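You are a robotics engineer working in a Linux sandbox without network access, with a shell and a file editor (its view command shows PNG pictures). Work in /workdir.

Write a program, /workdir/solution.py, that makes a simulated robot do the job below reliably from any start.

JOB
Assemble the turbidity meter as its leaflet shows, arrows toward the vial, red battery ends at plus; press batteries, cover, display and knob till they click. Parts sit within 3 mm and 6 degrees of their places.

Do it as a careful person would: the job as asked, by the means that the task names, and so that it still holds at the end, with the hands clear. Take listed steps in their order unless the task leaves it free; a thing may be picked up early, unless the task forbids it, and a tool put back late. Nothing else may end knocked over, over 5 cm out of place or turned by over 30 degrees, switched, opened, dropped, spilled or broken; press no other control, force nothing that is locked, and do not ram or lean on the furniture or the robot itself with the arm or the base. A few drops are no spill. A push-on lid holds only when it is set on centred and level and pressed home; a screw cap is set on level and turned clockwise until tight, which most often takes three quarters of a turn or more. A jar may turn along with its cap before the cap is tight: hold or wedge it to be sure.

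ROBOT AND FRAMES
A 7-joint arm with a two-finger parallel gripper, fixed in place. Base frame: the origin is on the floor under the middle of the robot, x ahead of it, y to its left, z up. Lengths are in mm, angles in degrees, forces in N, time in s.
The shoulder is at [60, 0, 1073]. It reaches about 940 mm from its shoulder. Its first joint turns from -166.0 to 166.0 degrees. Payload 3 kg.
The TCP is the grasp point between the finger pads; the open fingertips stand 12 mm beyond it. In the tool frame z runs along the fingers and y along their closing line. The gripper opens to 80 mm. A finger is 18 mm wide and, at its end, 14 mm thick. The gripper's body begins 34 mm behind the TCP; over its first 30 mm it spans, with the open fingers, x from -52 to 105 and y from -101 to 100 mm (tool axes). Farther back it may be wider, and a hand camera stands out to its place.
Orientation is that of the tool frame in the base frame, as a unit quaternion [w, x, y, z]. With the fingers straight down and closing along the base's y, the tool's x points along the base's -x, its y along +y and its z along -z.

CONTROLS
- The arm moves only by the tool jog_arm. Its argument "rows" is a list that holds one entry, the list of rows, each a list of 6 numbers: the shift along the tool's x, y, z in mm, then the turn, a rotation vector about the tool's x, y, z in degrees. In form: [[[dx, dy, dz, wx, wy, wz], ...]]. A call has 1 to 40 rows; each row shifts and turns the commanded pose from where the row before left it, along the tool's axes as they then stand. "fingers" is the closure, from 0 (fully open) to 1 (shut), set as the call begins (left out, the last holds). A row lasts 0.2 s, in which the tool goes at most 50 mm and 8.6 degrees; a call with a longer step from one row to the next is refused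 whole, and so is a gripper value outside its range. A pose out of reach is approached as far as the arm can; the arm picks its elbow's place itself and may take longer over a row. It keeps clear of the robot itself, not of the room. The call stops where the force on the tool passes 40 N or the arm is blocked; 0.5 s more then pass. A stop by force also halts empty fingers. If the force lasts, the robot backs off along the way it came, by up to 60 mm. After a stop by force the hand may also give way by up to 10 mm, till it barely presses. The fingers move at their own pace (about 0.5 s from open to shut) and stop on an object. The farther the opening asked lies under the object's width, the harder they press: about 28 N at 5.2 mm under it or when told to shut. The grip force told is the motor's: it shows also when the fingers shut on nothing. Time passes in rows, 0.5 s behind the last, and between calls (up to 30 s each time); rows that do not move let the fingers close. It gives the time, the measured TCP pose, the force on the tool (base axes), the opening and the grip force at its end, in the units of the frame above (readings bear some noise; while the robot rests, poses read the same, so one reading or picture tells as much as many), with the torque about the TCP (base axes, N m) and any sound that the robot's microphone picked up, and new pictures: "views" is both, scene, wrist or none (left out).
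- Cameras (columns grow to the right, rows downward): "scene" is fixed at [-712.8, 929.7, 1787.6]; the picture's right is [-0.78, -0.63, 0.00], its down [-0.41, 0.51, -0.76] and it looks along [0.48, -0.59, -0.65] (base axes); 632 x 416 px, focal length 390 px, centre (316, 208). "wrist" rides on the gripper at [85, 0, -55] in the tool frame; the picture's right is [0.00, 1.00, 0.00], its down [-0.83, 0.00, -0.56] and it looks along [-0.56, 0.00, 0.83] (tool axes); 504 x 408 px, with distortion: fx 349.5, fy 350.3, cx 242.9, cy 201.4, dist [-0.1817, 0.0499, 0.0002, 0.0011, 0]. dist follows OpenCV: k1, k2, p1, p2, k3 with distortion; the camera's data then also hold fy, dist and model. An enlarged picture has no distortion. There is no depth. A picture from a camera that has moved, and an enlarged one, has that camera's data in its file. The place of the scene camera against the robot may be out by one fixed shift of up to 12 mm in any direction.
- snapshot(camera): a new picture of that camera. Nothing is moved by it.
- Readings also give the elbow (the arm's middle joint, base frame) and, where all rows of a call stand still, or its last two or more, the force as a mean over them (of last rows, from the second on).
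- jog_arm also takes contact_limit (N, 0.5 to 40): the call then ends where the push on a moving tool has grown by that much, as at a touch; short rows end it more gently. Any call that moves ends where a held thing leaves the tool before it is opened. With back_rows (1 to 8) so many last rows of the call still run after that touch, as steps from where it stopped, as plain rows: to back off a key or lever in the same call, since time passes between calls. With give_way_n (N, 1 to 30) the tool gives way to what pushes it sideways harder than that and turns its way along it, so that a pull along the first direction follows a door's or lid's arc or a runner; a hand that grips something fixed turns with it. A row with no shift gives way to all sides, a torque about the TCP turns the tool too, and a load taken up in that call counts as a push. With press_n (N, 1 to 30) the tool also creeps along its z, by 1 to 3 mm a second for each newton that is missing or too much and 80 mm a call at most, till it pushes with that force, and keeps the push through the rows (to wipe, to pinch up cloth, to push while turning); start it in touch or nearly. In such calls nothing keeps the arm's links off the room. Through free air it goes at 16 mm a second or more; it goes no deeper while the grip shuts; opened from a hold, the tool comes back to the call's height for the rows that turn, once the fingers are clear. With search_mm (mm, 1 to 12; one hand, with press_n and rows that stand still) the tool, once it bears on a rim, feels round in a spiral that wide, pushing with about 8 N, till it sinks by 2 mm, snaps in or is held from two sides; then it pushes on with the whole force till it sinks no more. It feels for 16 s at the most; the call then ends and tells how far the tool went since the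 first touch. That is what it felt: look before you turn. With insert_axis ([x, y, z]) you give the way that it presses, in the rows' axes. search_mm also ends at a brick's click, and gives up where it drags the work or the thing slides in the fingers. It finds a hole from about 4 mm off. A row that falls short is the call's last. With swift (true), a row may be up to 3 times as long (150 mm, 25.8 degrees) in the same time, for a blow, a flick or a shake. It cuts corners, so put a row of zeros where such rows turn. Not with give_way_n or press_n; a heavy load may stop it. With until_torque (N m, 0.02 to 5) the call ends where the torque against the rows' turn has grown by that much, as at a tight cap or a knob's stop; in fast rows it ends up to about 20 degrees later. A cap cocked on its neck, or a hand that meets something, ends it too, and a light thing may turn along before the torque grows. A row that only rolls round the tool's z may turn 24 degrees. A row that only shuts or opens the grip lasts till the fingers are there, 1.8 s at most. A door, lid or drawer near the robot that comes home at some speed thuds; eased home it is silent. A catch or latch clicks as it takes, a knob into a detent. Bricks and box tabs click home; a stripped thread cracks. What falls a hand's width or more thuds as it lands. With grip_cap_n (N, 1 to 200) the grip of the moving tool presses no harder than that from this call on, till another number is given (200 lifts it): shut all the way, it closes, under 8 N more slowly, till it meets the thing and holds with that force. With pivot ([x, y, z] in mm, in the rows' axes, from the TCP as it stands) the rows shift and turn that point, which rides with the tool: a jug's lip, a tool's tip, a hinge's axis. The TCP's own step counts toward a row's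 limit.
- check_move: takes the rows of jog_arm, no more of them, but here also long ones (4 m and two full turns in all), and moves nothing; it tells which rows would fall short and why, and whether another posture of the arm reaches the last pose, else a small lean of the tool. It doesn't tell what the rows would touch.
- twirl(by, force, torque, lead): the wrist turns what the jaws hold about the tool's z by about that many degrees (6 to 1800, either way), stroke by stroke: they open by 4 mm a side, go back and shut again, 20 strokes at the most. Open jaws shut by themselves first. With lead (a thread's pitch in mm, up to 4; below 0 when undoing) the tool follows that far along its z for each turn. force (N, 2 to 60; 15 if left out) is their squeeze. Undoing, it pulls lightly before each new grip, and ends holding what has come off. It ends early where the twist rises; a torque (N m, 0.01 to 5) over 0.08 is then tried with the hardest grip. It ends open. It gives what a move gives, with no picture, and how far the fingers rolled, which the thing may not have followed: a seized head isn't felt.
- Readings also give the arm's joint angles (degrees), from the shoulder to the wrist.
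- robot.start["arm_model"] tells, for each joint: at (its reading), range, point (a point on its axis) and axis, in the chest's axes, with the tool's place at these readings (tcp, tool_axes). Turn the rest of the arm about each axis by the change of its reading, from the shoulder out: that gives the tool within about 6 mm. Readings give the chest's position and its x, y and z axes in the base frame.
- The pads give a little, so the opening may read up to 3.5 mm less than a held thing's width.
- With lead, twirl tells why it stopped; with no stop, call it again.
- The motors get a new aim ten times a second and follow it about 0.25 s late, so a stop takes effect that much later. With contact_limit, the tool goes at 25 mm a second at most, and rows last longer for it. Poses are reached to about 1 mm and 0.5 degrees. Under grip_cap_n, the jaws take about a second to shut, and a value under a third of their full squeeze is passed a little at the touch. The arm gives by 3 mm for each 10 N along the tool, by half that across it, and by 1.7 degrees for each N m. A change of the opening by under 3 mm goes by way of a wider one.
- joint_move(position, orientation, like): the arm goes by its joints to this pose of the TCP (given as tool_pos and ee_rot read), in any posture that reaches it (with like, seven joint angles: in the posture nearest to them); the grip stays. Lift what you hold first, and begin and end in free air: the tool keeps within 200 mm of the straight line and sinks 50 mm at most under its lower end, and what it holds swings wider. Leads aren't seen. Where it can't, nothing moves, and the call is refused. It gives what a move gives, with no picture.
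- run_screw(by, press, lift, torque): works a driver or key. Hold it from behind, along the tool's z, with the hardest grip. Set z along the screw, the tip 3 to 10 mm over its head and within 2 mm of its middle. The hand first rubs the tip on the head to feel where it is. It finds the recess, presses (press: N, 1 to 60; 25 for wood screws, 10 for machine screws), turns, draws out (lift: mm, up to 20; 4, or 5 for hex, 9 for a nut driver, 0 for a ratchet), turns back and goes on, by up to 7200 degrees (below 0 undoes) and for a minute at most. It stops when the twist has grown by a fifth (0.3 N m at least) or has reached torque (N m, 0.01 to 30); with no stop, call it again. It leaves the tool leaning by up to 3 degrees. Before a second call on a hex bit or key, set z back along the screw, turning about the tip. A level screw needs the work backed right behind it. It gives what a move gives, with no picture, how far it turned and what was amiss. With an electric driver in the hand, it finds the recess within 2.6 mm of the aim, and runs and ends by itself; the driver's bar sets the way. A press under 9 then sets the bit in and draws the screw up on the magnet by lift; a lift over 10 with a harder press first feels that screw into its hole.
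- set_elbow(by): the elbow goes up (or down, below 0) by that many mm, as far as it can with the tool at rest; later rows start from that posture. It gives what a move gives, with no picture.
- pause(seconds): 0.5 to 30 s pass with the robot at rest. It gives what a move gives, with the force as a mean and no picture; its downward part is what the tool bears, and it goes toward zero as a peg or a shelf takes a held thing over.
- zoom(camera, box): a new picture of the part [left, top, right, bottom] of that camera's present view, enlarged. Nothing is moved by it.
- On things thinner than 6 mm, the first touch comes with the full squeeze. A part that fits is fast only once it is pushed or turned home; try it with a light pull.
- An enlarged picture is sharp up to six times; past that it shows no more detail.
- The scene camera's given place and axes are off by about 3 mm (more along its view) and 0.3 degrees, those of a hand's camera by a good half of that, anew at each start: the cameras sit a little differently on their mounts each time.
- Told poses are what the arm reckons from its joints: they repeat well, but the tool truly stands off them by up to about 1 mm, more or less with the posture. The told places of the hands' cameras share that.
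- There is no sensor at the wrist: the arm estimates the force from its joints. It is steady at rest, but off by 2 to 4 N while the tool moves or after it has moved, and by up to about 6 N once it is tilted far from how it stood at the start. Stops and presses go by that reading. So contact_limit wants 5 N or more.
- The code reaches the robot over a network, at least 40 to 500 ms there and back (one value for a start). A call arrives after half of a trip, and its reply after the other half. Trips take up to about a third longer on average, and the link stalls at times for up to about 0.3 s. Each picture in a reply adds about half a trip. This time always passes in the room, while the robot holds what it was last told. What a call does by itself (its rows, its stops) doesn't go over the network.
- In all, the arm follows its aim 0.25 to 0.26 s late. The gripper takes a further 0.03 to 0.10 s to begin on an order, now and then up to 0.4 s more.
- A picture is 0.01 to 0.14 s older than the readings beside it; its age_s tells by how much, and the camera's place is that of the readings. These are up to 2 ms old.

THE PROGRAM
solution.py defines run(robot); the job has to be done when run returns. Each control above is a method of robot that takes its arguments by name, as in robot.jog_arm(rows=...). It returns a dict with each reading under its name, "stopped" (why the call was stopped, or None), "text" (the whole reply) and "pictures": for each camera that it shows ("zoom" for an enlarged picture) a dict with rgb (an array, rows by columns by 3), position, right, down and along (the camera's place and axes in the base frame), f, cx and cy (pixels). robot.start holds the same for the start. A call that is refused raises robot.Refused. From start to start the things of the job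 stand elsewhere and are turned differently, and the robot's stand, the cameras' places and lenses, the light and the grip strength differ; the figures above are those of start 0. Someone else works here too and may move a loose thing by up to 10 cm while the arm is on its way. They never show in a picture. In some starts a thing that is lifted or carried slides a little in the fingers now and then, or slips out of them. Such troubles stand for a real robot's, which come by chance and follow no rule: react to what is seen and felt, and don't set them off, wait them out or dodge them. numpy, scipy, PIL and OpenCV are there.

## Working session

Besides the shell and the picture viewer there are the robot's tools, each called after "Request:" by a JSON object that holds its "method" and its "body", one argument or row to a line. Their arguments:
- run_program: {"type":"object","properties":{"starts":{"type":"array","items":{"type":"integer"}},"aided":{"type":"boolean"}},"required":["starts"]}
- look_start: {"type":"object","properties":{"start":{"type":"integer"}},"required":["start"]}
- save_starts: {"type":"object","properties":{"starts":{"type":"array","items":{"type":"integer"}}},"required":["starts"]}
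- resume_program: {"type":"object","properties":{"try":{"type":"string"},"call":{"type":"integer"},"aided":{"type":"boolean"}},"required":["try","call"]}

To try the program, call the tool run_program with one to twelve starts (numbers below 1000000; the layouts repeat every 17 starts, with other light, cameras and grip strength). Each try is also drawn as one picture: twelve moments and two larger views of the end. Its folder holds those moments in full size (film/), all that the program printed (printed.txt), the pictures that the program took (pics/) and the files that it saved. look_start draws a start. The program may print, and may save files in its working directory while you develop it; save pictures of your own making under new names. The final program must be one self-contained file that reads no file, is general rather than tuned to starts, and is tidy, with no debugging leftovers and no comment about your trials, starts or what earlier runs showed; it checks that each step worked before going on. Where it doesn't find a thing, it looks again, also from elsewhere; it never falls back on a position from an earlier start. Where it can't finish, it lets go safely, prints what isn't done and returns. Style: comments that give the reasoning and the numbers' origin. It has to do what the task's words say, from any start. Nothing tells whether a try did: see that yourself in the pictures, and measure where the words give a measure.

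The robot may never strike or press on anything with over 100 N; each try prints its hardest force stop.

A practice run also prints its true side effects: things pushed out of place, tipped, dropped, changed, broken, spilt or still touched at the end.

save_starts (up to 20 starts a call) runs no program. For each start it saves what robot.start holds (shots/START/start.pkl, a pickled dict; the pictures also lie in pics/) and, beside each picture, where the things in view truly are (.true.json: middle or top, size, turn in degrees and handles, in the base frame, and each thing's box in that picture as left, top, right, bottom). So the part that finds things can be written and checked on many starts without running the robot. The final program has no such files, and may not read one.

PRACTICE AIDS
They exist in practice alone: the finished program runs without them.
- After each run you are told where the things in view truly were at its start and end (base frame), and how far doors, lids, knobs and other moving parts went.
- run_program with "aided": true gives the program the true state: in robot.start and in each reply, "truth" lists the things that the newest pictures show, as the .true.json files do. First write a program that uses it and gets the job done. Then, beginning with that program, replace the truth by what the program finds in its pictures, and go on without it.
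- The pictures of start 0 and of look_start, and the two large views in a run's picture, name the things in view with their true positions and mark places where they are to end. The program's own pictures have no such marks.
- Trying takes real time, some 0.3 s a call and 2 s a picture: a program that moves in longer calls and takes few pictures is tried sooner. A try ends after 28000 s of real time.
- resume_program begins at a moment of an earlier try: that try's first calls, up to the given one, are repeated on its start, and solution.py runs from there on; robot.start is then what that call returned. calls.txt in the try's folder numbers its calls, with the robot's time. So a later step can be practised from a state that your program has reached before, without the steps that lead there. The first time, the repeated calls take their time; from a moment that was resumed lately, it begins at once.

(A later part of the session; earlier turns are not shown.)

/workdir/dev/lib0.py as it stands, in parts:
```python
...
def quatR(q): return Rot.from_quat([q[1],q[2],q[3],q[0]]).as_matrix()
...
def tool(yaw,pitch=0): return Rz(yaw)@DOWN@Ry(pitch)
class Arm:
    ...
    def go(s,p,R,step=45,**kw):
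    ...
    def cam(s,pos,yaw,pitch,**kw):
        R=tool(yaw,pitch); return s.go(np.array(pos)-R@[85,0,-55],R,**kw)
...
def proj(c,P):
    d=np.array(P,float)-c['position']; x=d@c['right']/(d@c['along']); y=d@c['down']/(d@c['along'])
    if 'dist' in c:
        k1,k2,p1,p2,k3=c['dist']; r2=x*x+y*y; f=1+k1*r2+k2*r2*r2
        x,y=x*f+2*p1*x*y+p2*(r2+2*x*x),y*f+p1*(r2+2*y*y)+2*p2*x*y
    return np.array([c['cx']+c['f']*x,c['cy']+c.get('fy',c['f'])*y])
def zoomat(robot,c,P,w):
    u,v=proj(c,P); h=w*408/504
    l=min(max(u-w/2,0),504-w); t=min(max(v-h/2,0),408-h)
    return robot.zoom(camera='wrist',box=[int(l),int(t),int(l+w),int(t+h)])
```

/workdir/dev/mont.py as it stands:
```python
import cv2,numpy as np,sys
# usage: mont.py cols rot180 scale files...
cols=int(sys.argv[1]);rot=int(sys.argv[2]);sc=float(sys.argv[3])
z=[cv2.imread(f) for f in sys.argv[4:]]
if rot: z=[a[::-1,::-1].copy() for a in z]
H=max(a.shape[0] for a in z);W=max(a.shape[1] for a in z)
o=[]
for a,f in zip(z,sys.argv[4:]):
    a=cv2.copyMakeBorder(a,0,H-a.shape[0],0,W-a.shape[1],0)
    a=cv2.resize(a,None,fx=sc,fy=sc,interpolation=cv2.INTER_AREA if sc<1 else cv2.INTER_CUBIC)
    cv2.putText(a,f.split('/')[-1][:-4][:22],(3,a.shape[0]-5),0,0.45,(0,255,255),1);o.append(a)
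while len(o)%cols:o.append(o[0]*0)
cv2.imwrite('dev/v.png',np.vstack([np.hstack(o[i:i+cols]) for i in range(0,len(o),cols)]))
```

View /workdir/dev/v.png

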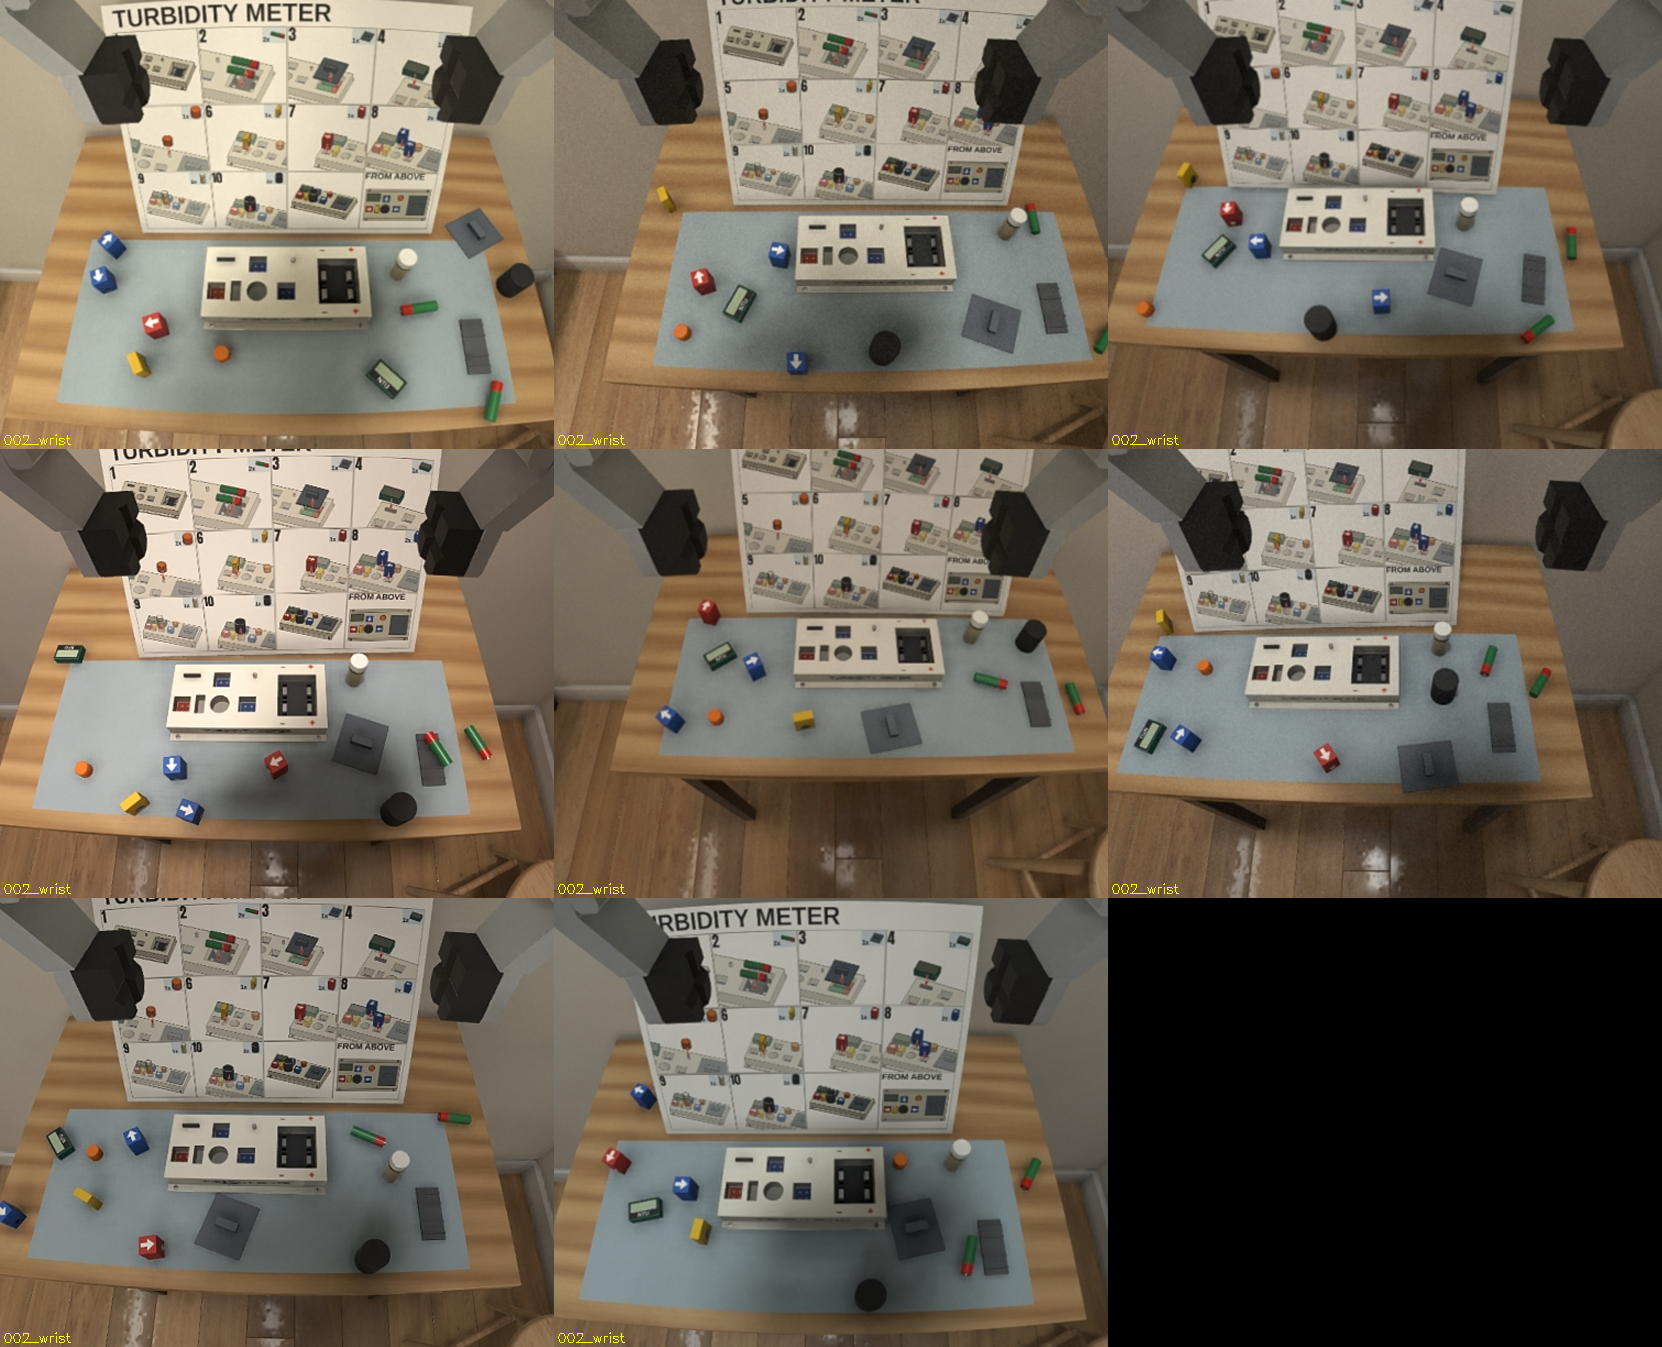

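```bash
cd /workdir; cat > dev/geo.py <<'E'
import numpy as np,cv2,pickle,json,math
from scipy.spatial.transform import Rotation as Rot
def Rz(a): return Rot.from_euler('z',a,degrees=True).as_matrix()
def projN(c,P):
    d=np.asarray(P,float)-c['position']; z=d@c['along']; x=d@c['right']/z; y=d@c['down']/z
    if 'dist' in c:
        k1,k2,p1,p2,k3=c['dist']; r2=x*x+y*y; f=1+k1*r2+k2*r2*r2
        x,y=x*f+2*p1*x*y+p2*(r2+2*x*x),y*f+p1*(r2+2*y*y)+2*p2*x*y
    return np.stack([c['cx']+c['f']*x,c['cy']+c.get('fy',c['f'])*y],-1)
def load(f):
    c=json.load(open(f[:-4]+'.json'))
    for k in ('position','right','down','along'): c[k]=np.array(c[k])
    c['rgb']=cv2.imread(f)[...,::-1].copy(); return c
def ortho(c,org,yaw,xr,yr,res,off=0.5):
    xs=np.arange(xr[0],xr[1],res);ys=np.arange(yr[1],yr[0],-res)
    X,Y=np.meshgrid(xs,ys);P=np.stack([X,Y,0*X],-1)@Rz(yaw).T+org
    uv=(projN(c,P)-off).astype(np.float32)
    return cv2.remap(c['rgb'],uv[...,0],uv[...,1],cv2.INTER_LINEAR)
def grid(im,xr,yr,res,step=10):
    im=im.copy()
    for x in range(int(math.ceil(xr[0]/step))*step,int(xr[1]),step):
        u=int(round((x-xr[0])/res)); im[::6,u]=(0,255,0); cv2.putText(im,str(x),(u+2,12),0,0.4,(255,255,0),1)
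    for y in range(int(math.ceil(yr[0]/step))*step+step,int(yr[1]),step):
        v=int(round((yr[1]-y)/res)); im[v,::6]=(0,255,0); cv2.putText(im,str(y),(2,v-2),0,0.4,(255,255,0),1)
    return im
def show(im,f='dev/v.png'): cv2.imwrite(f,np.ascontiguousarray(im[...,::-1]))
E
cat > dev/t.py <<'E'
import sys; sys.path.insert(0,'dev')
from geo import *
cs=[load('runs/006_start9/pics/%s_wrist.png'%n) for n in sorted(f[:3] for f in __import__('os').listdir('runs/006_start9/pics') if f.endswith('wrist.png'))[1:]]
org=np.array([465,400,0.])
for h in range(760,780,2):
    ims=[cv2.cvtColor(ortho(c,org+[0,0,h],-45,(-130,130),(-70,70),0.5),cv2.COLOR_RGB2GRAY).astype(np.float32) for c in cs[1:3]]
    g=[cv2.Laplacian(cv2.GaussianBlur(i,(0,0),2),cv2.CV_32F) for i in ims]
    print(h,np.corrcoef(g[0].ravel(),g[1].ravel())[0,1])
show(grid(ortho(cs[3],org+[0,0,770],-45,(-130,130),(-80,80),0.25),(-130,130),(-80,80),0.25,20))
E
python3 dev/t.py
```

```text
760 0.15591002658713632
762 0.16252800831177042
764 0.148134793113162
766 0.366303267451991
768 0.36729260347495823
770 0.11476251057689091
772 0.1271329183691892
774 0.155276899950023
776 0.15645011004123938
778 0.11197970548849404
```

View /workdir/dev/v.png

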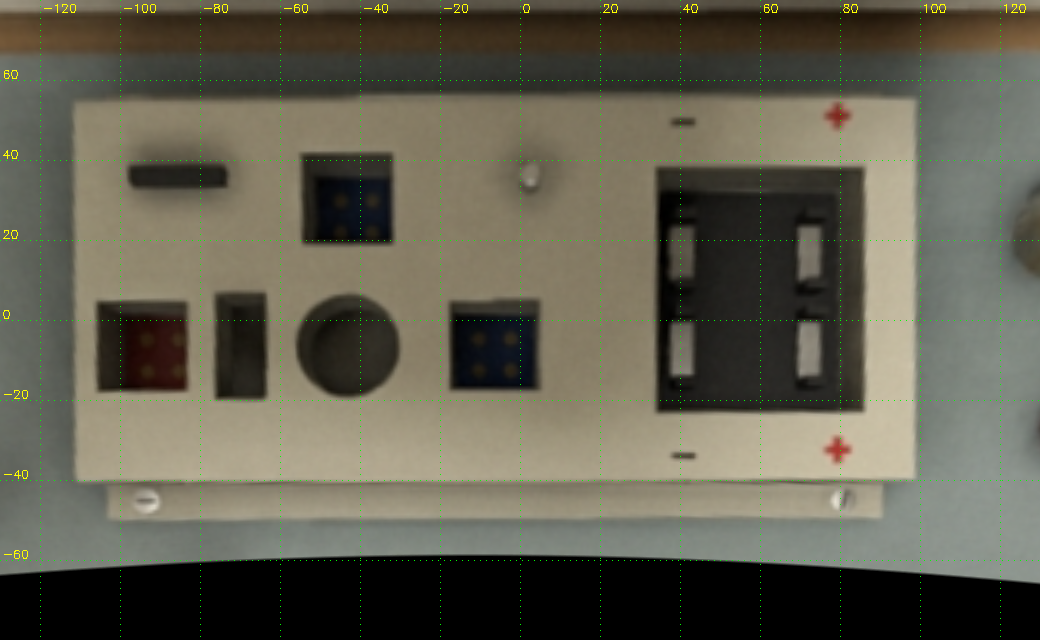

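```bash
cd /workdir; cat >> dev/lib0.py <<'E'
def lookat(a,P,yaw,pitch,dist,**kw):
    R=tool(yaw,pitch); al=R@np.array([-0.563,0,0.826])
    return a.cam(np.array(P)-al*dist,yaw,pitch,views='wrist',**kw)
E
cat dev/lib0.py > solution.py; cat >> solution.py <<'E'
def run(robot):
    a=Arm(robot)
    B=np.array([466.4,409.9,767]); ex=Rz(-45)@[1,0,0]
    a.go([300,350,1050],tool(45))
    for yaw,pitch in ((45,28),(45,-5),(-25,0),(115,0),(10,15),(80,15)):
        r=lookat(a,B,yaw,pitch,290); c=r['pictures']['wrist']
        for k in (-72,-10,66): zoomat(robot,c,B+ex*k,135)
    for t in robot.start['truth']:
        a.go(np.array(a.last['tool_pos'])*[1,1,0]+[0,0,950],quatR(a.last['ee_rot']))
        for yaw,pitch in ((45,15),(0,-12)):
            r=lookat(a,t['centre'],yaw,pitch,260); c=r['pictures']['wrist']
            z=zoomat(robot,c,t['centre'],130 if 'cover' in t['name'] else 100)
E
```

```text
(no output)
```

Request:
{"method": "run_program", "body": {
  "starts": [9],
  "aided": true
}}

```text
start 9: the program ran to its end; ended at 116 s after 80 calls; force stops 0; side effects: none; picture: runs/007_start9/film.png
truly, at the start (base frame, mm): lamp block middle [307.0, 483.0, 758.0], turned 156.0 degrees; sensor block middle [329.0, 621.0, 758.0], turned 10.0 degrees; sensor block middle [291.0, 584.0, 758.0], turned -112.0 degrees; lens block middle [262.0, 459.0, 758.0], turned -15.0 degrees; sealed sample vial middle [586.0, 315.0, 769.0], turned -35.0 degrees; light hood middle [685.0, 186.0, 762.0], turned 149.0 degrees; green battery middle [537.0, 119.0, 747.0], turned 22.0 degrees; green battery middle [565.0, 264.0, 747.0], turned 142.0 degrees; battery cover middle [723.0, 269.0, 747.0], turned 71.0 degrees; display module middle [465.0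, 238.0, 747.0], turned -89.0 degrees; zero knob middle [346.0, 402.0, 748.0], turned 87.0 degrees
truly, at the end (base frame, mm): lamp block middle [307.0, 483.0, 758.0], turned 156.0 degrees; sensor block middle [329.0, 621.0, 758.0], turned 10.0 degrees; sensor block middle [291.0, 584.0, 758.0], turned -112.0 degrees; lens block middle [262.0, 459.0, 758.0], turned -15.0 degrees; sealed sample vial middle [586.0, 315.0, 769.0], turned -35.0 degrees; light hood middle [685.0, 186.0, 762.0], turned 149.0 degrees; green battery middle [537.0, 119.0, 747.0], turned 22.0 degrees; green battery middle [565.0, 264.0, 747.0], turned 142.0 degrees; battery cover middle [723.0, 269.0, 747.0], turned 71.0 degrees; display module middle [465.0, 238.0, 747.0], turned -89.0 degrees; zero knob middle [346.0, 402.0, 748.0], turned 87.0 degrees; leaflet middle [590.0, 534.0, 873.0], turned -45.0 degrees; battery rest middle [579.0, 176.0, 743.0], turned -45.0 degrees
```

```bash
cd /workdir; python3 dev/mont.py 6 1 0.63 $(ls runs/007_start9/pics/*zoom.png | tail -22); cp dev/v.png dev/v1.png; python3 dev/mont.py 3 1 1.0 $(ls runs/007_start9/pics/*zoom.png | head -12 | tail -9)
```

```text
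(no output)
```

View /workdir/dev/v1.png

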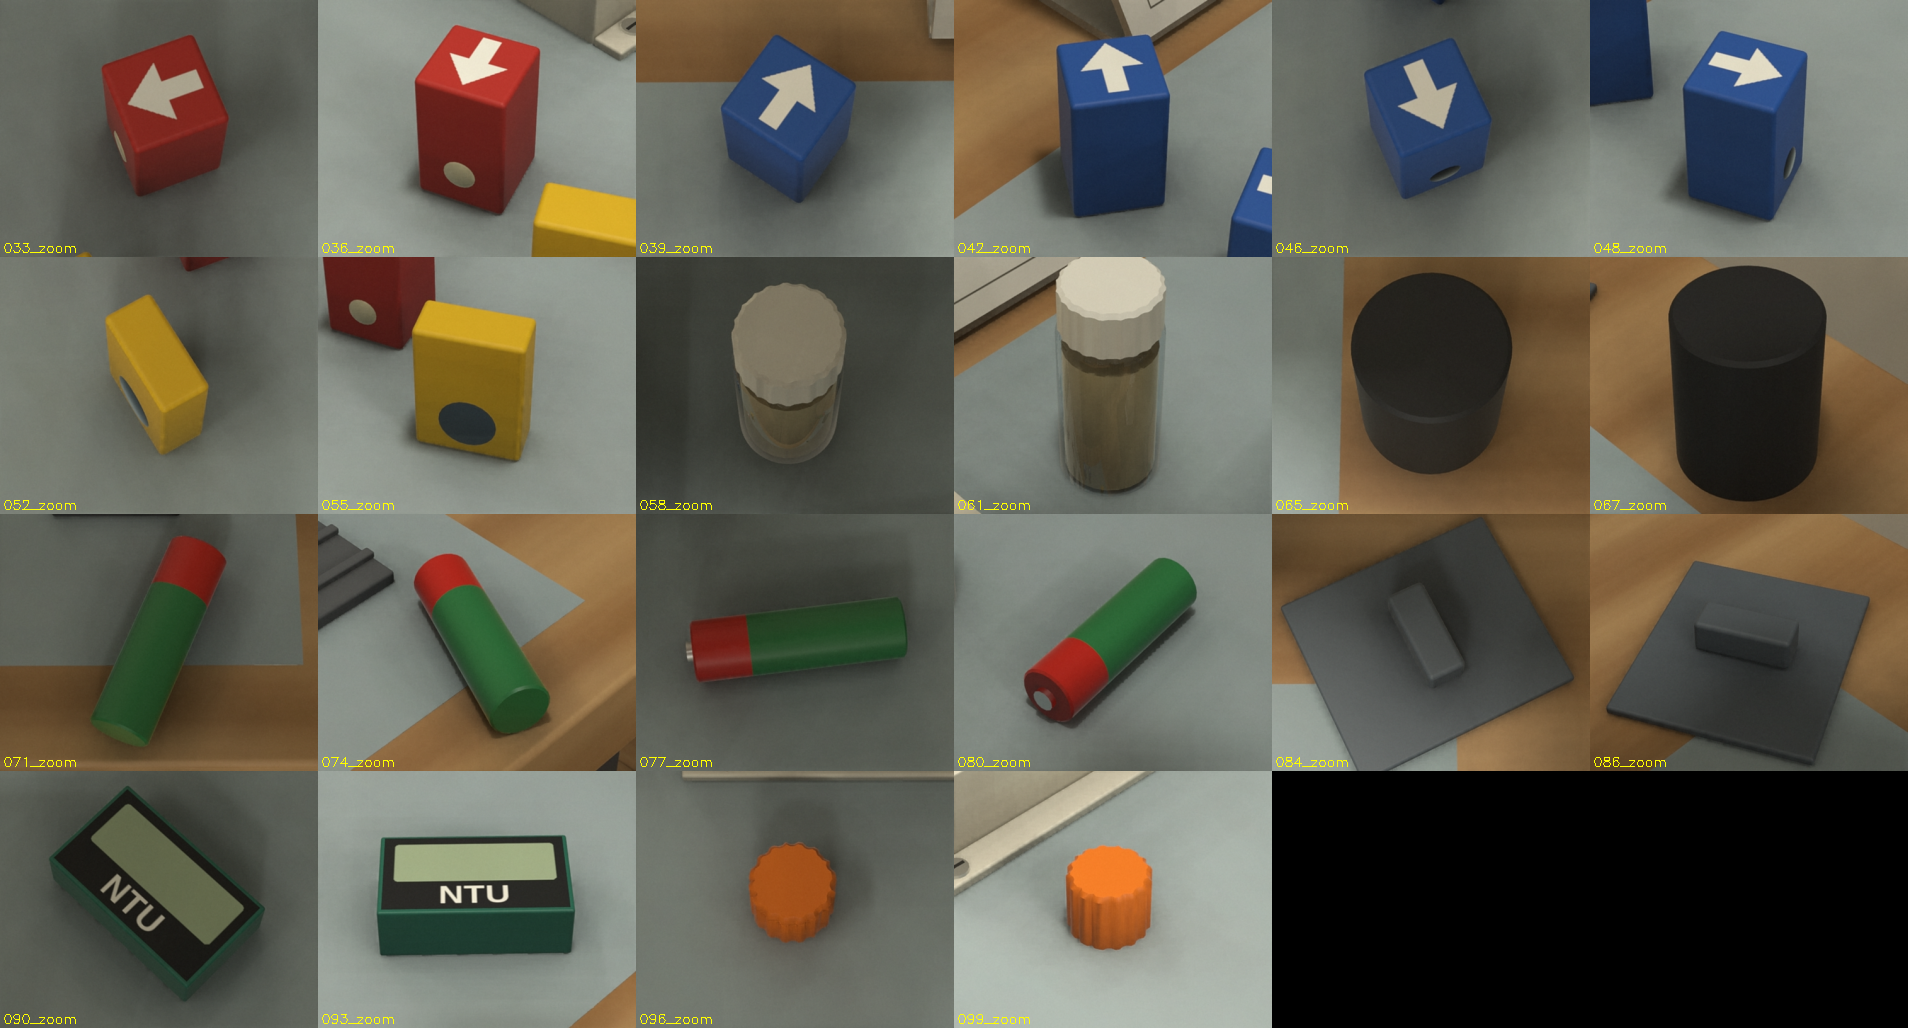

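View /workdir/dev/v.png

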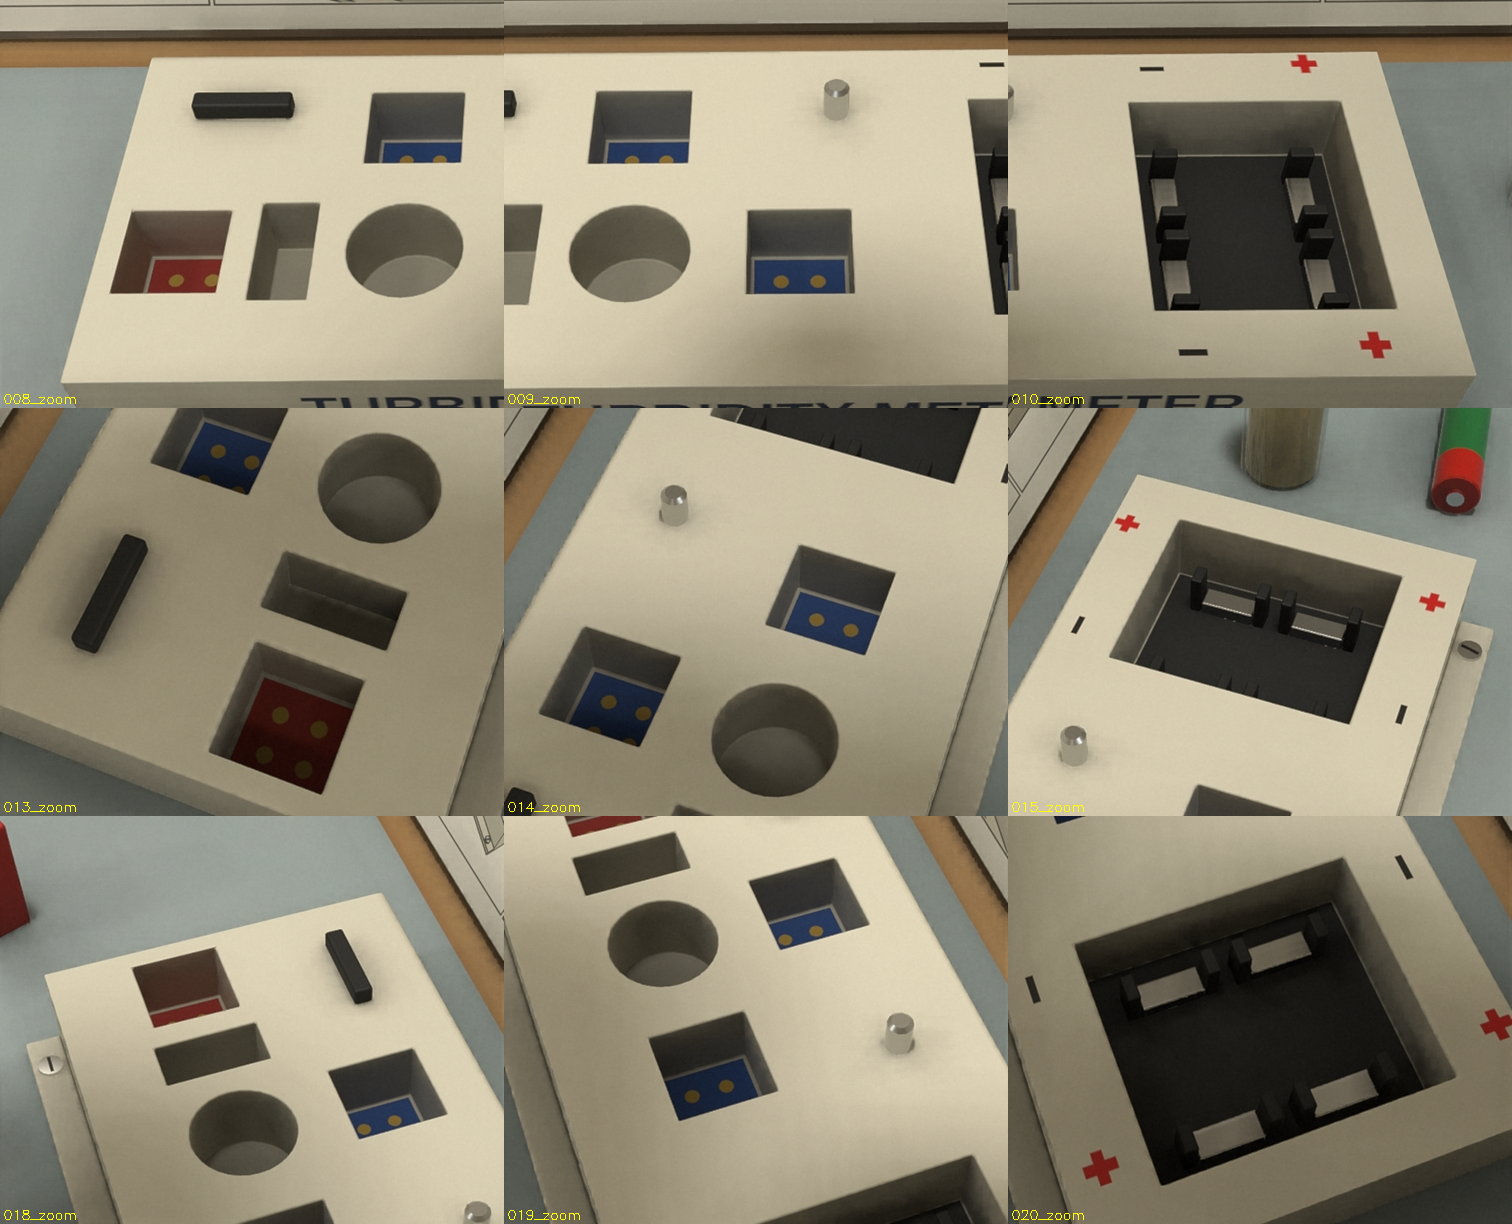

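```bash
cd /workdir; cat > dev/cal.py <<'E'
import sys,glob; sys.path.insert(0,'dev')
from geo import *
from scipy.optimize import least_squares
from scipy.ndimage import map_coordinates,gaussian_filter
fs=sorted(glob.glob('runs/007_start9/pics/*zoom.png'))[:18]
cs=[load(f) for f in fs]
for c in cs: c['g']=gaussian_filter(np.log(c['rgb'].astype(float).mean(2)/255+.02)*0+c['rgb'].astype(float).mean(2),0.8)
def rect(x0,x1,y0,y1,n=10):
    P=[];N=[]
    t=np.linspace(.12,.88,n)
    for a,b,nn in (((x0,y0),(x1,y0),(0,-1)),((x1,y0),(x1,y1),(1,0)),((x1,y1),(x0,y1),(0,1)),((x0,y1),(x0,y0),(-1,0))):
        P.append(np.array(a)+t[:,None]*(np.array(b)-a));N.append(np.tile(nn,(n,1)))
    return np.vstack(P),np.vstack(N)
def model(d):
    P=[];N=[]
    for i in range(5):
        cx,cy,w,h=d[4*i:4*i+4];p,n=rect(cx-w/2,cx+w/2,cy-h/2,cy+h/2);P.append(p);N.append(n)
    a=np.linspace(0,6.283,40,endpoint=False);n=np.c_[np.cos(a),np.sin(a)]
    P.append(d[20:22]+n*d[22]/2);N.append(n)
    p,n=rect(-d[23]/2,d[23]/2,-d[24]/2,d[24]/2,30);P.append(p);N.append(-n)
    P=np.vstack(P);N=np.vstack(N)
    return np.c_[P,0*P[:,0]],np.c_[N,0*P[:,0]]
d0=np.array([-89,-14,23,23, -64,-14,13,27, 0,-14,23,23, -37,23,23,23, 66,0,52,62, -37,-14,26,212,96.])
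x0=np.r_[466.4,409.9,767,-45,np.zeros(6),np.zeros(18),d0]
def cam(c,x,i):
    Rc=np.c_[c['right'],c['down'],c['along']]
    R2=Rc@Rot.from_rotvec(x[7:10],degrees=True).as_matrix()
    return dict(c,position=c['position']+Rc@x[4:7]+x[10+3*(i//3):13+3*(i//3)],right=R2[:,0],down=R2[:,1],along=R2[:,2])
def pr(x,i):
    P,N=model(x[28:]);R=Rz(x[3]);c=cam(cs[i],x,i)
    T=np.cross(N,[0,0,1]);u=projN(c,P@R.T+x[:3]);t=projN(c,(P+T*.1)@R.T+x[:3])-u;n0=projN(c,(P+N*.1)@R.T+x[:3])-u
    n=np.c_[t[:,1],-t[:,0]];n/=np.linalg.norm(n,axis=1)[:,None];n*=np.sign((n*n0).sum(1))[:,None]
    return u,n
x=x0.copy()
for rad in (14,10,6,4,3):
    obs=[]
    for i,c in enumerate(cs):
        u,n=pr(x,i);s=np.arange(-rad,rad+.1,.25)
        q=u[:,None]+s[None,:,None]*n[:,None]-.5
        ok=((q>2)&(q<[501,405])).all((1,2))
        g=map_coordinates(c['g'],[q[...,1],q[...,0]],order=3);dg=np.gradient(g,axis=1)*4
        k=dg.argmax(1);ok&=(dg.max(1)>4)&(k>0)&(k<len(s)-1)
        obs.append((ok,u+s[k][:,None]*n,n))
    def res(x):
        r=[((pr(x,i)[0]-o[1])*o[2]).sum(1)[o[0]] for i,o in enumerate(obs)]
        return np.concatenate(r+[x[4:7]/1.,x[7:10]/.1,x[10:28]/.15])
    o=least_squares(res,x,loss='soft_l1',f_scale=.5);x=o.x
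    print(rad,np.median(abs(o.fun)))
np.set_printoptions(precision=2,suppress=True)
print(x[:4],x[4:10]);print(x[10:28].reshape(-1,3));print(x[28:48].reshape(-1,4),x[48:])
pickle.dump((x,[cam(c,x,i) for i,c in enumerate(cs)]),open('dev/cal9.pkl','wb'))
E
python3 dev/cal.py
```

```text
14 0.16749049214468092
10 0.20325062724421267
6 0.20671026434138318
4 0.23488358628459166
3 0.2173718077112297
[465.17 411.64 764.98 -45.18] [ 1.65  0.2  -0.08  0.21 -0.05  0.28]
[[ 0.09  0.16  0.13]
 [ 0.03  0.08  0.01]
 [-0.02 -0.08 -0.3 ]
 [-0.04 -0.05  0.28]
 [-0.19  0.03 -0.06]
 [ 0.04 -0.07 -0.03]]
[[-89.87 -14.    23.28  23.24]
 [-64.65 -14.01  13.22  27.3 ]
 [ -0.08 -14.02  23.27  23.2 ]
 [-37.39  23.3   23.28  23.31]
 [ 67.54   0.03  53.17  62.61]] [-37.42 -14.04  26.5  213.88  96.83]
```

```bash
cd /workdir; cat > dev/t.py <<'E'
import sys; sys.path.insert(0,'dev')
from geo import *
x,cs=pickle.load(open('dev/cal9.pkl','rb'))
def sweep(idx,xr,yr,hs,gain=1):
    out=[]
    for h in hs:
        ims=[cv2.cvtColor(ortho(cs[i],x[:3]+[0,0,h],x[3],xr,yr,0.1),cv2.COLOR_RGB2GRAY).astype(np.float32) for i in idx]
        g=[]
        for im in ims:
            b=cv2.GaussianBlur(np.log(im+5),(0,0),2); g.append(np.r_[cv2.Sobel(b,cv2.CV_32F,1,0).ravel(),cv2.Sobel(b,cv2.CV_32F,0,1).ravel()])
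        C=np.corrcoef(g); out.append((h,round((C.sum()-len(g))/len(g)/(len(g)-1),2)))
    print([(float(a),float(b)) for a,b in out])
print('header');sweep([0,3,6,9,12,15],(-95,-62),(22,36),np.arange(0,7,.5))
print('shaft');sweep([1,4,7,10,13,16],(5,14),(24,33),np.arange(3,12,.5))
print('clip');sweep([2,5,11,14,17],(44,92),(-3,22),np.arange(-22,-3,.5))
print('floor');sweep([1,4,7,10,13,16],(-7,7),(-20,-7),np.arange(-22,-10,.5))
a=grid(ortho(cs[0],x[:3]+[0,0,4],x[3],(-100,-55),(15,40),.1),(-100,-55),(15,40),.1,5)
b=grid(ortho(cs[1],x[:3]+[0,0,8],x[3],(-10,35),(15,40),.1),(-10,35),(15,40),.1,5)
def br(im): return np.clip((im/255.)**.55*300,0,255).astype(np.uint8)
c=grid(br(ortho(cs[2],x[:3]+[0,0,-10],x[3],(35,100),(-35,35),.1)),(35,100),(-35,35),.1,5)
l=np.vstack([a,b,np.zeros((200,450,3),np.uint8)])
show(np.hstack([l,c]))
E
python3 dev/t.py
```

```text
header
[(0.0, 0.48), (0.5, 0.55), (1.0, 0.57), (1.5, 0.54), (2.0, 0.51), (2.5, 0.51), (3.0, 0.52), (3.5, 0.53), (4.0, 0.57), (4.5, 0.63), (5.0, 0.63), (5.5, 0.51), (6.0, 0.4), (6.5, 0.33)]
shaft
[(3.0, 0.02), (3.5, 0.01), (4.0, 0.01), (4.5, 0.02), (5.0, 0.04), (5.5, 0.07), (6.0, 0.11), (6.5, 0.14), (7.0, 0.18), (7.5, 0.22), (8.0, 0.23), (8.5, 0.18), (9.0, 0.07), (9.5, -0.01), (10.0, -0.04), (10.5, -0.04), (11.0, -0.02), (11.5, -0.02)]
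clip
[(-22.0, 0.01), (-21.5, 0.03), (-21.0, 0.06), (-20.5, 0.08), (-20.0, 0.1), (-19.5, 0.12), (-19.0, 0.15), (-18.5, 0.2), (-18.0, 0.26), (-17.5, 0.35), (-17.0, 0.44), (-16.5, 0.46), (-16.0, 0.4), (-15.5, 0.32), (-15.0, 0.25), (-14.5, 0.21), (-14.0, 0.18), (-13.5, 0.15), (-13.0, 0.11), (-12.5, 0.09), (-12.0, 0.08), (-11.5, 0.07), (-11.0, 0.06), (-10.5, 0.05), (-10.0, 0.05), (-9.5, 0.05), (-9.0, 0.05), (-8.5, 0.04), (-8.0, 0.03), (-7.5, 0.0), (-7.0, -0.01), (-6.5, -0.02), (-6.0, -0.02), (-5.5, -0.01), (-5.0, -0.01), (-4.5, -0.01), (-4.0, -0.01), (-3.5, -0.03)]
floor
[(-22.0, -0.01), (-21.5, 0.02), (-21.0, 0.04), (-20.5, 0.07), (-20.0, 0.09), (-19.5, 0.13), (-19.0, 0.24), (-18.5, 0.33), (-18.0, 0.41), (-17.5, 0.41), (-17.0, 0.34), (-16.5, 0.28), (-16.0, 0.23), (-15.5, 0.19), (-15.0, 0.16), (-14.5, 0.13), (-14.0, 0.08), (-13.5, 0.05), (-13.0, 0.04), (-12.5, 0.03), (-12.0, 0.01), (-11.5, -0.01), (-11.0, -0.0), (-10.5, 0.0)]
```

View /workdir/dev/v.png

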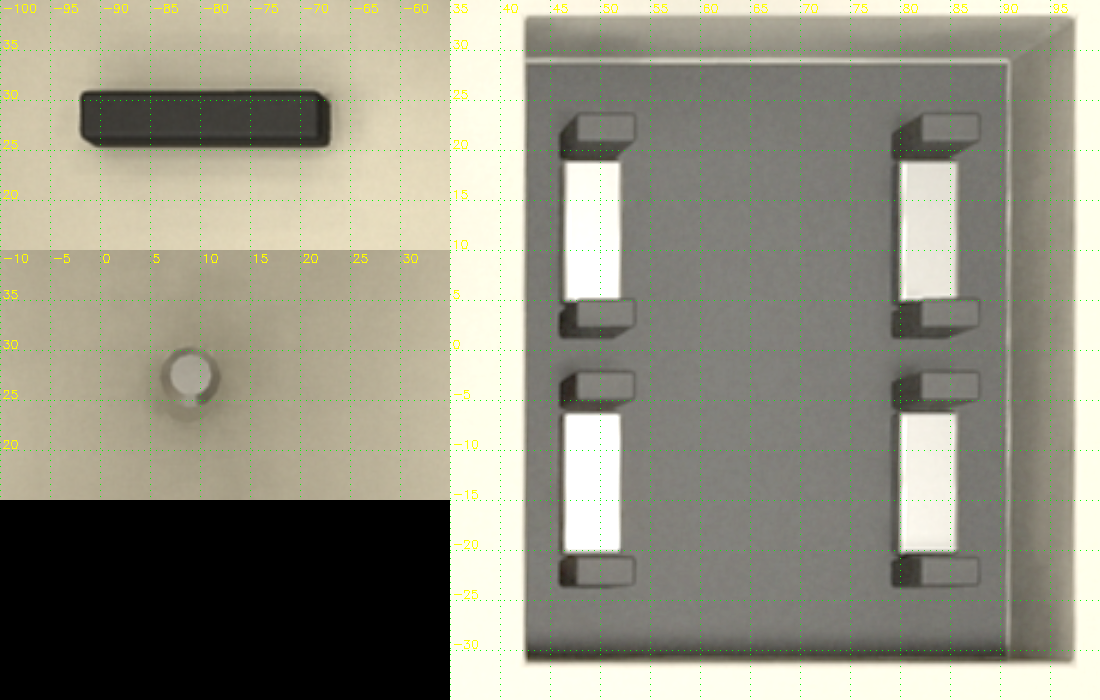

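```bash
cd /workdir; cat dev/lib0.py > solution.py; cat >> solution.py <<'E'
def run(robot):
    a=Arm(robot)
    np.set_printoptions(precision=2,suppress=True)
    sc=robot.start['pictures']['scene']
    sa=math.degrees(math.atan2(sc['position'][1]-500,sc['position'][0]-100))
    P=np.array([100,500,1100.])
    for yaw in (sa,sa-90):
        r=a.go(P,tool(yaw,0),fingers=0.6); print(r['opening'])
        u,v=proj(sc,P+[0,0,55]); z=robot.zoom(camera='scene',box=[int(u-50),int(v-33),int(u+50),int(v+33)])
        r=a.go(P,tool(yaw,-35),fingers=0.0)
        z=robot.zoom(camera='scene',box=[int(u-50),int(v-33),int(u+50),int(v+33)])
    for tgt,R in (([400,330,900],tool(45)),([420,330,850],tool(135)),([420,330,830],tool(135))):
      for i in range(4):
        r=a.go(tgt,R); print(np.array(r['tool_pos'])-tgt,Rot.from_matrix(quatR(r['ee_rot'])@R.T).as_rotvec(degrees=True),r['contact_force'],r['time_s'])
      for i in range(2):
        r=robot.jog_arm(rows=[[[0]*6]*2]); a.last=r; print('  z',np.array(r['tool_pos'])-tgt,Rot.from_matrix(quatR(r['ee_rot'])@R.T).as_rotvec(degrees=True),r['contact_force'],r['time_s'])
    for d in (.3,.3,.3,-.3,-.3,1,1,-2):
        r=robot.jog_arm(rows=[[[d,0,0,0,0,0]]]); print(d,r['tool_pos'])
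    for f in (.5,.8,1):
        r=robot.jog_arm(rows=[[[0]*6]],fingers=f,views='wrist'); print(f,r['opening'],r['finger_force'])
    print(r.keys(),r['ee_rot']); print(r['text'])
    print(robot.check_move(rows=[[[0,500,0,0,0,0],[0,0,0,0,0,170]]]))
E
```

```text
(no output)
```

Request:
{"method": "run_program", "body": {
  "starts": [9]
}}

```text
start 9: the program ran to its end; ended at 54 s after 38 calls; force stops 0; side effects: none; picture: runs/008_start9/film.png
truly, at the start (base frame, mm): lamp block middle [307.0, 483.0, 758.0], turned 156.0 degrees; sensor block middle [329.0, 621.0, 758.0], turned 10.0 degrees; sensor block middle [291.0, 584.0, 758.0], turned -112.0 degrees; lens block middle [262.0, 459.0, 758.0], turned -15.0 degrees; sealed sample vial middle [586.0, 315.0, 769.0], turned -35.0 degrees; light hood middle [685.0, 186.0, 762.0], turned 149.0 degrees; green battery middle [537.0, 119.0, 747.0], turned 22.0 degrees; green battery middle [565.0, 264.0, 747.0], turned 142.0 degrees; battery cover middle [723.0, 269.0, 747.0], turned 71.0 degrees; display module middle [465.0, 238.0, 747.0], turned -89.0 degrees; zero knob middle [346.0, 402.0, 748.0], turned 87.0 degrees
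truly, at the end (base frame, mm): lamp block middle [307.0, 483.0, 758.0], turned 156.0 degrees; sensor block middle [329.0, 621.0, 758.0], turned 10.0 degrees; sensor block middle [291.0, 584.0, 758.0], turned -112.0 degrees; lens block middle [262.0, 459.0, 758.0], turned -15.0 degrees; sealed sample vial middle [586.0, 315.0, 769.0], turned -35.0 degrees; green battery middle [537.0, 119.0, 747.0], turned 22.0 degrees; display module middle [465.0, 238.0, 747.0], turned -89.0 degrees; battery rest middle [579.0, 176.0, 743.0], turned -45.0 degrees; leaflet middle [590.0, 534.0, 873.0], turned -45.0 degrees
31.9
32.5
[ 0.6  0.  -0.1] [-0.24  0.27  0.39] [-1.5, 0.3, 1.3] 17.4
[-0.4  0.4  0.1] [ 0.09 -0.21  0.03] [-0.3, 0.2, 1.0] 18.4
[ 0.2 -0.4  0. ] [ 0.09 -0.21 -0.08] [-0.1, -0.2, 1.4] 19.6
[ 0.2 -0.2  0. ] [-0.3   0.12  0.03] [-0.7, 0.5, 1.6] 20.7
  z [ 0.2 -0.2  0. ] [-0.3   0.12  0.03] [-0.6, 0.3, 1.5] 22.0
  z [ 0.2 -0.2  0. ] [-0.3   0.12  0.03] [-0.8, 0.5, 1.7] 23.4
[-0.8  0.6  0.4] [ 0.04  0.11 -0.13] [-2.0, 0.3, 0.9] 26.6
[-0.1 -0.3 -0.8] [ 0.04  0.11 -0.18] [-1.6, 0.7, 0.9] 27.8
[-0.1 -0.3  0.5] [0.04 0.11 0.08] [-1.5, 1.1, 1.2] 29.1
[ 0.7  0.4 -0.6] [0.04 0.11 0.33] [-1.8, -0.4, 1.9] 30.2
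  z [ 0.7  0.3 -0.5] [0.04 0.11 0.33] [-1.2, 0.1, 2.0] 31.5
  z [ 0.7  0.3 -0.6] [0.04 0.11 0.33] [-1.5, 0.6, 1.8] 32.8
[-0.4 -0.6  0.4] [-0.24 -0.27 -0.18] [-2.2, -0.5, 2.4] 34.0
[ 1.   0.3 -0.3] [ 0.04  0.11 -0.28] [-2.7, -1.1, 1.7] 35.0
[-0.8  0.   0.3] [0.   0.   0.44] [-3.1, 0.3, 2.2] 36.2
[0.2 0.6 0. ] [ 0.04  0.11 -0.18] [-2.1, 0.0, 1.0] 37.3
  z [ 0.1  0.5 -0.1] [ 0.04  0.11 -0.18] [-1.7, -0.1, 0.8] 38.5
  z [ 0.1  0.5 -0.1] [ 0.04  0.11 -0.18] [-1.9, -0.5, 1.1] 39.9
0.3 [420.9, 329.6, 829.9]
0.3 [420.8, 329.6, 829.9]
0.3 [420.8, 329.6, 829.9]
-0.3 [420.8, 329.6, 829.9]
-0.3 [420.8, 329.6, 829.9]
1 [421.6, 329.1, 830.0]
1 [422.4, 328.1, 830.0]
-2 [420.7, 329.9, 830.0]
0.5 39.7 0.1
0.8 15.7 0.0
1 0.0 16.3
dict_keys(['stopped', 'text', 'time_s', 'tool_pos', 'ee_rot', 'contact_force', 'mean force', 'ft_torque', 'opening', 'finger_force', 'joint angles', 'elbow', "joints allow a turn about the tool's z of", 'chest position', 'chest axes', 'pictures']) [0.0, 0.923, -0.384, -0.001]
time_s: 53.1
tool_pos: [420.8, 329.8, 830.0]
ee_rot: [0.0, 0.923, -0.384, -0.001]
contact_force: [-0.2, -1.9, 1.1]
mean force: [-0.24, -1.81, 1.13]
ft_torque: [0.25, -0.11, -0.16]
opening: 0.0
finger_force: 16.3
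joint angles: [51.9, 16.5, -8.6, 139.4, 6.1, 24.4, -96.8]
elbow: [173.0, 124.2, 1353.1]
joints allow a turn about the tool's z of: [250.0, -160.0]
chest position: [-0.0, 0.1, 1073.0]
chest axes: [[1.0, 0.0, 0.0], [0.0, 1.0, 0.0], [0.0, 0.0, 1.0]]
{'stopped': None, 'text': 'would fall short: row 1, 2 (row 1: joint 4 at its end (1 is at the shoulder); short by 269.0 mm and 0.0 degrees; no clear posture reaches the last pose from here)', 'would fall short': 'row 1, 2 (row 1: joint 4 at its end (1 is at the shoulder); short by 269.0 mm and 0.0 degrees; no clear posture reaches the last pose from here)', 'pictures': {}}
```

```bash
cd /workdir; python3 dev/mont.py 3 0 0.9 runs/008_start9/pics/*zoom.png $(ls runs/008_start9/pics/*wrist.png | tail -2)
```

```text
(no output)
```

View /workdir/dev/v.png

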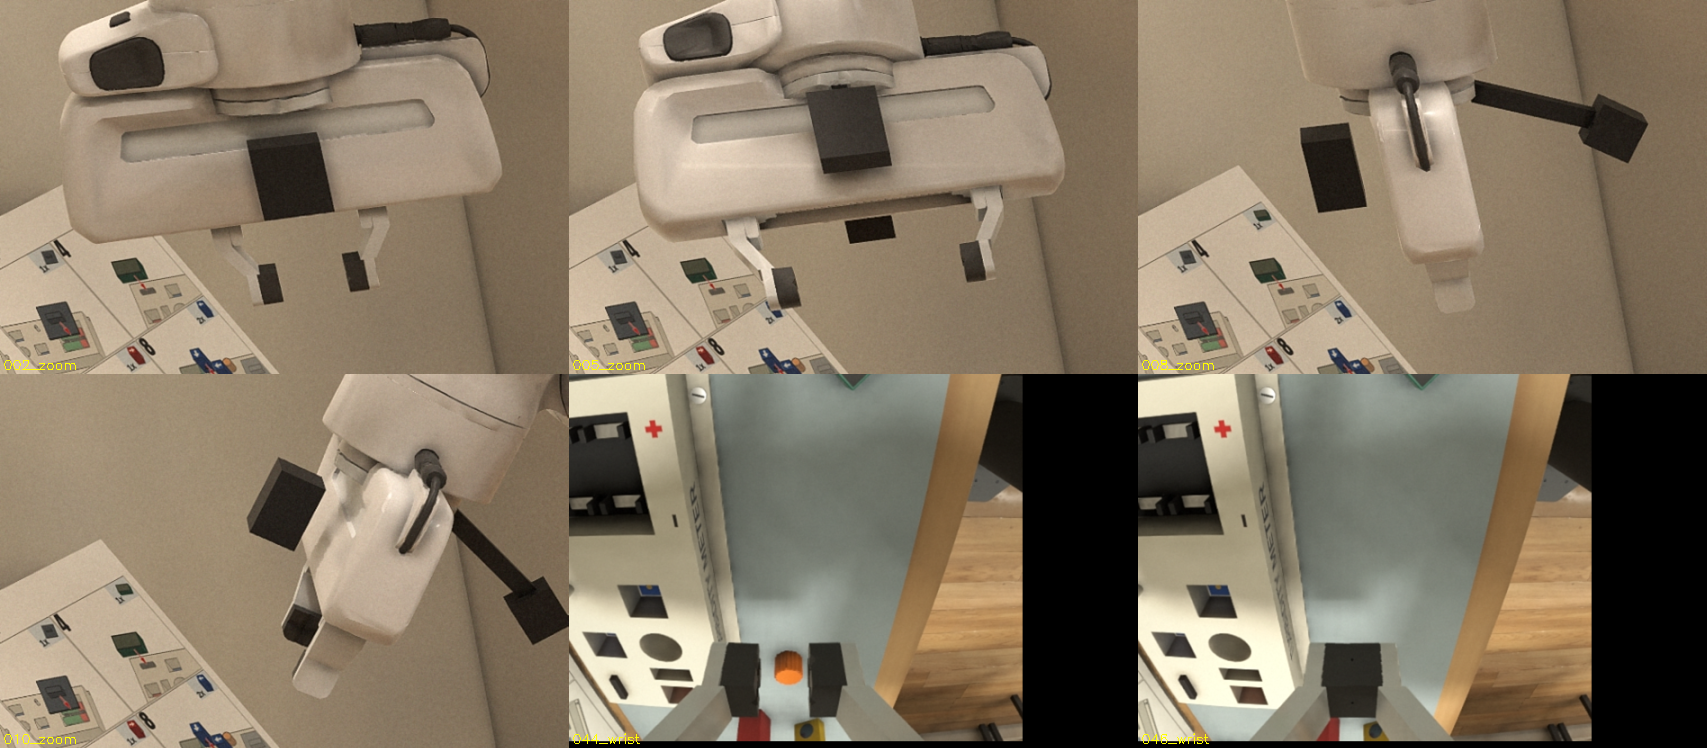

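```bash
cd /workdir; cat dev/lib0.py > solution.py; cat >> solution.py <<'E'
def run(robot):
    a=Arm(robot)
    np.set_printoptions(precision=1,suppress=True,linewidth=200)
    a.go([300,400,950],tool(45))
    r=a.go([430,380,870],tool(45))
    def seq(name,rows,n,**kw):
        p0=np.array(a.last['tool_pos']);R=quatR(a.last['ee_rot']);o=[];cum=np.zeros(3)
        for i in range(n):
            a.last=robot.jog_arm(rows=[rows],**kw); cum+=np.sum(rows,0)[:3]
            o.append(R.T@(a.last['tool_pos']-p0)-cum)
        print(name);print(np.array(o).T)
    seq('x.2',[[.2,0,0,0,0,0]],12)
    seq('y.2',[[0,.2,0,0,0,0]],12)
    seq('y-.2',[[0,-.2,0,0,0,0]],12)
    seq('z1',[[0,0,1,0,0,0]],12)
    seq('z3',[[0,0,3,0,0,0]],8)
    seq('z-3 c',[[0,0,-3,0,0,0]],8,contact_limit=8)
    seq('z-3 4rows',[[0,0,.75,0,0,0]]*4,8,contact_limit=8)
    seq('back and forth',[[0,0,-5,0,0,0],[0,0,5,0,0,0]],8)
E
```

```text
(no output)
```

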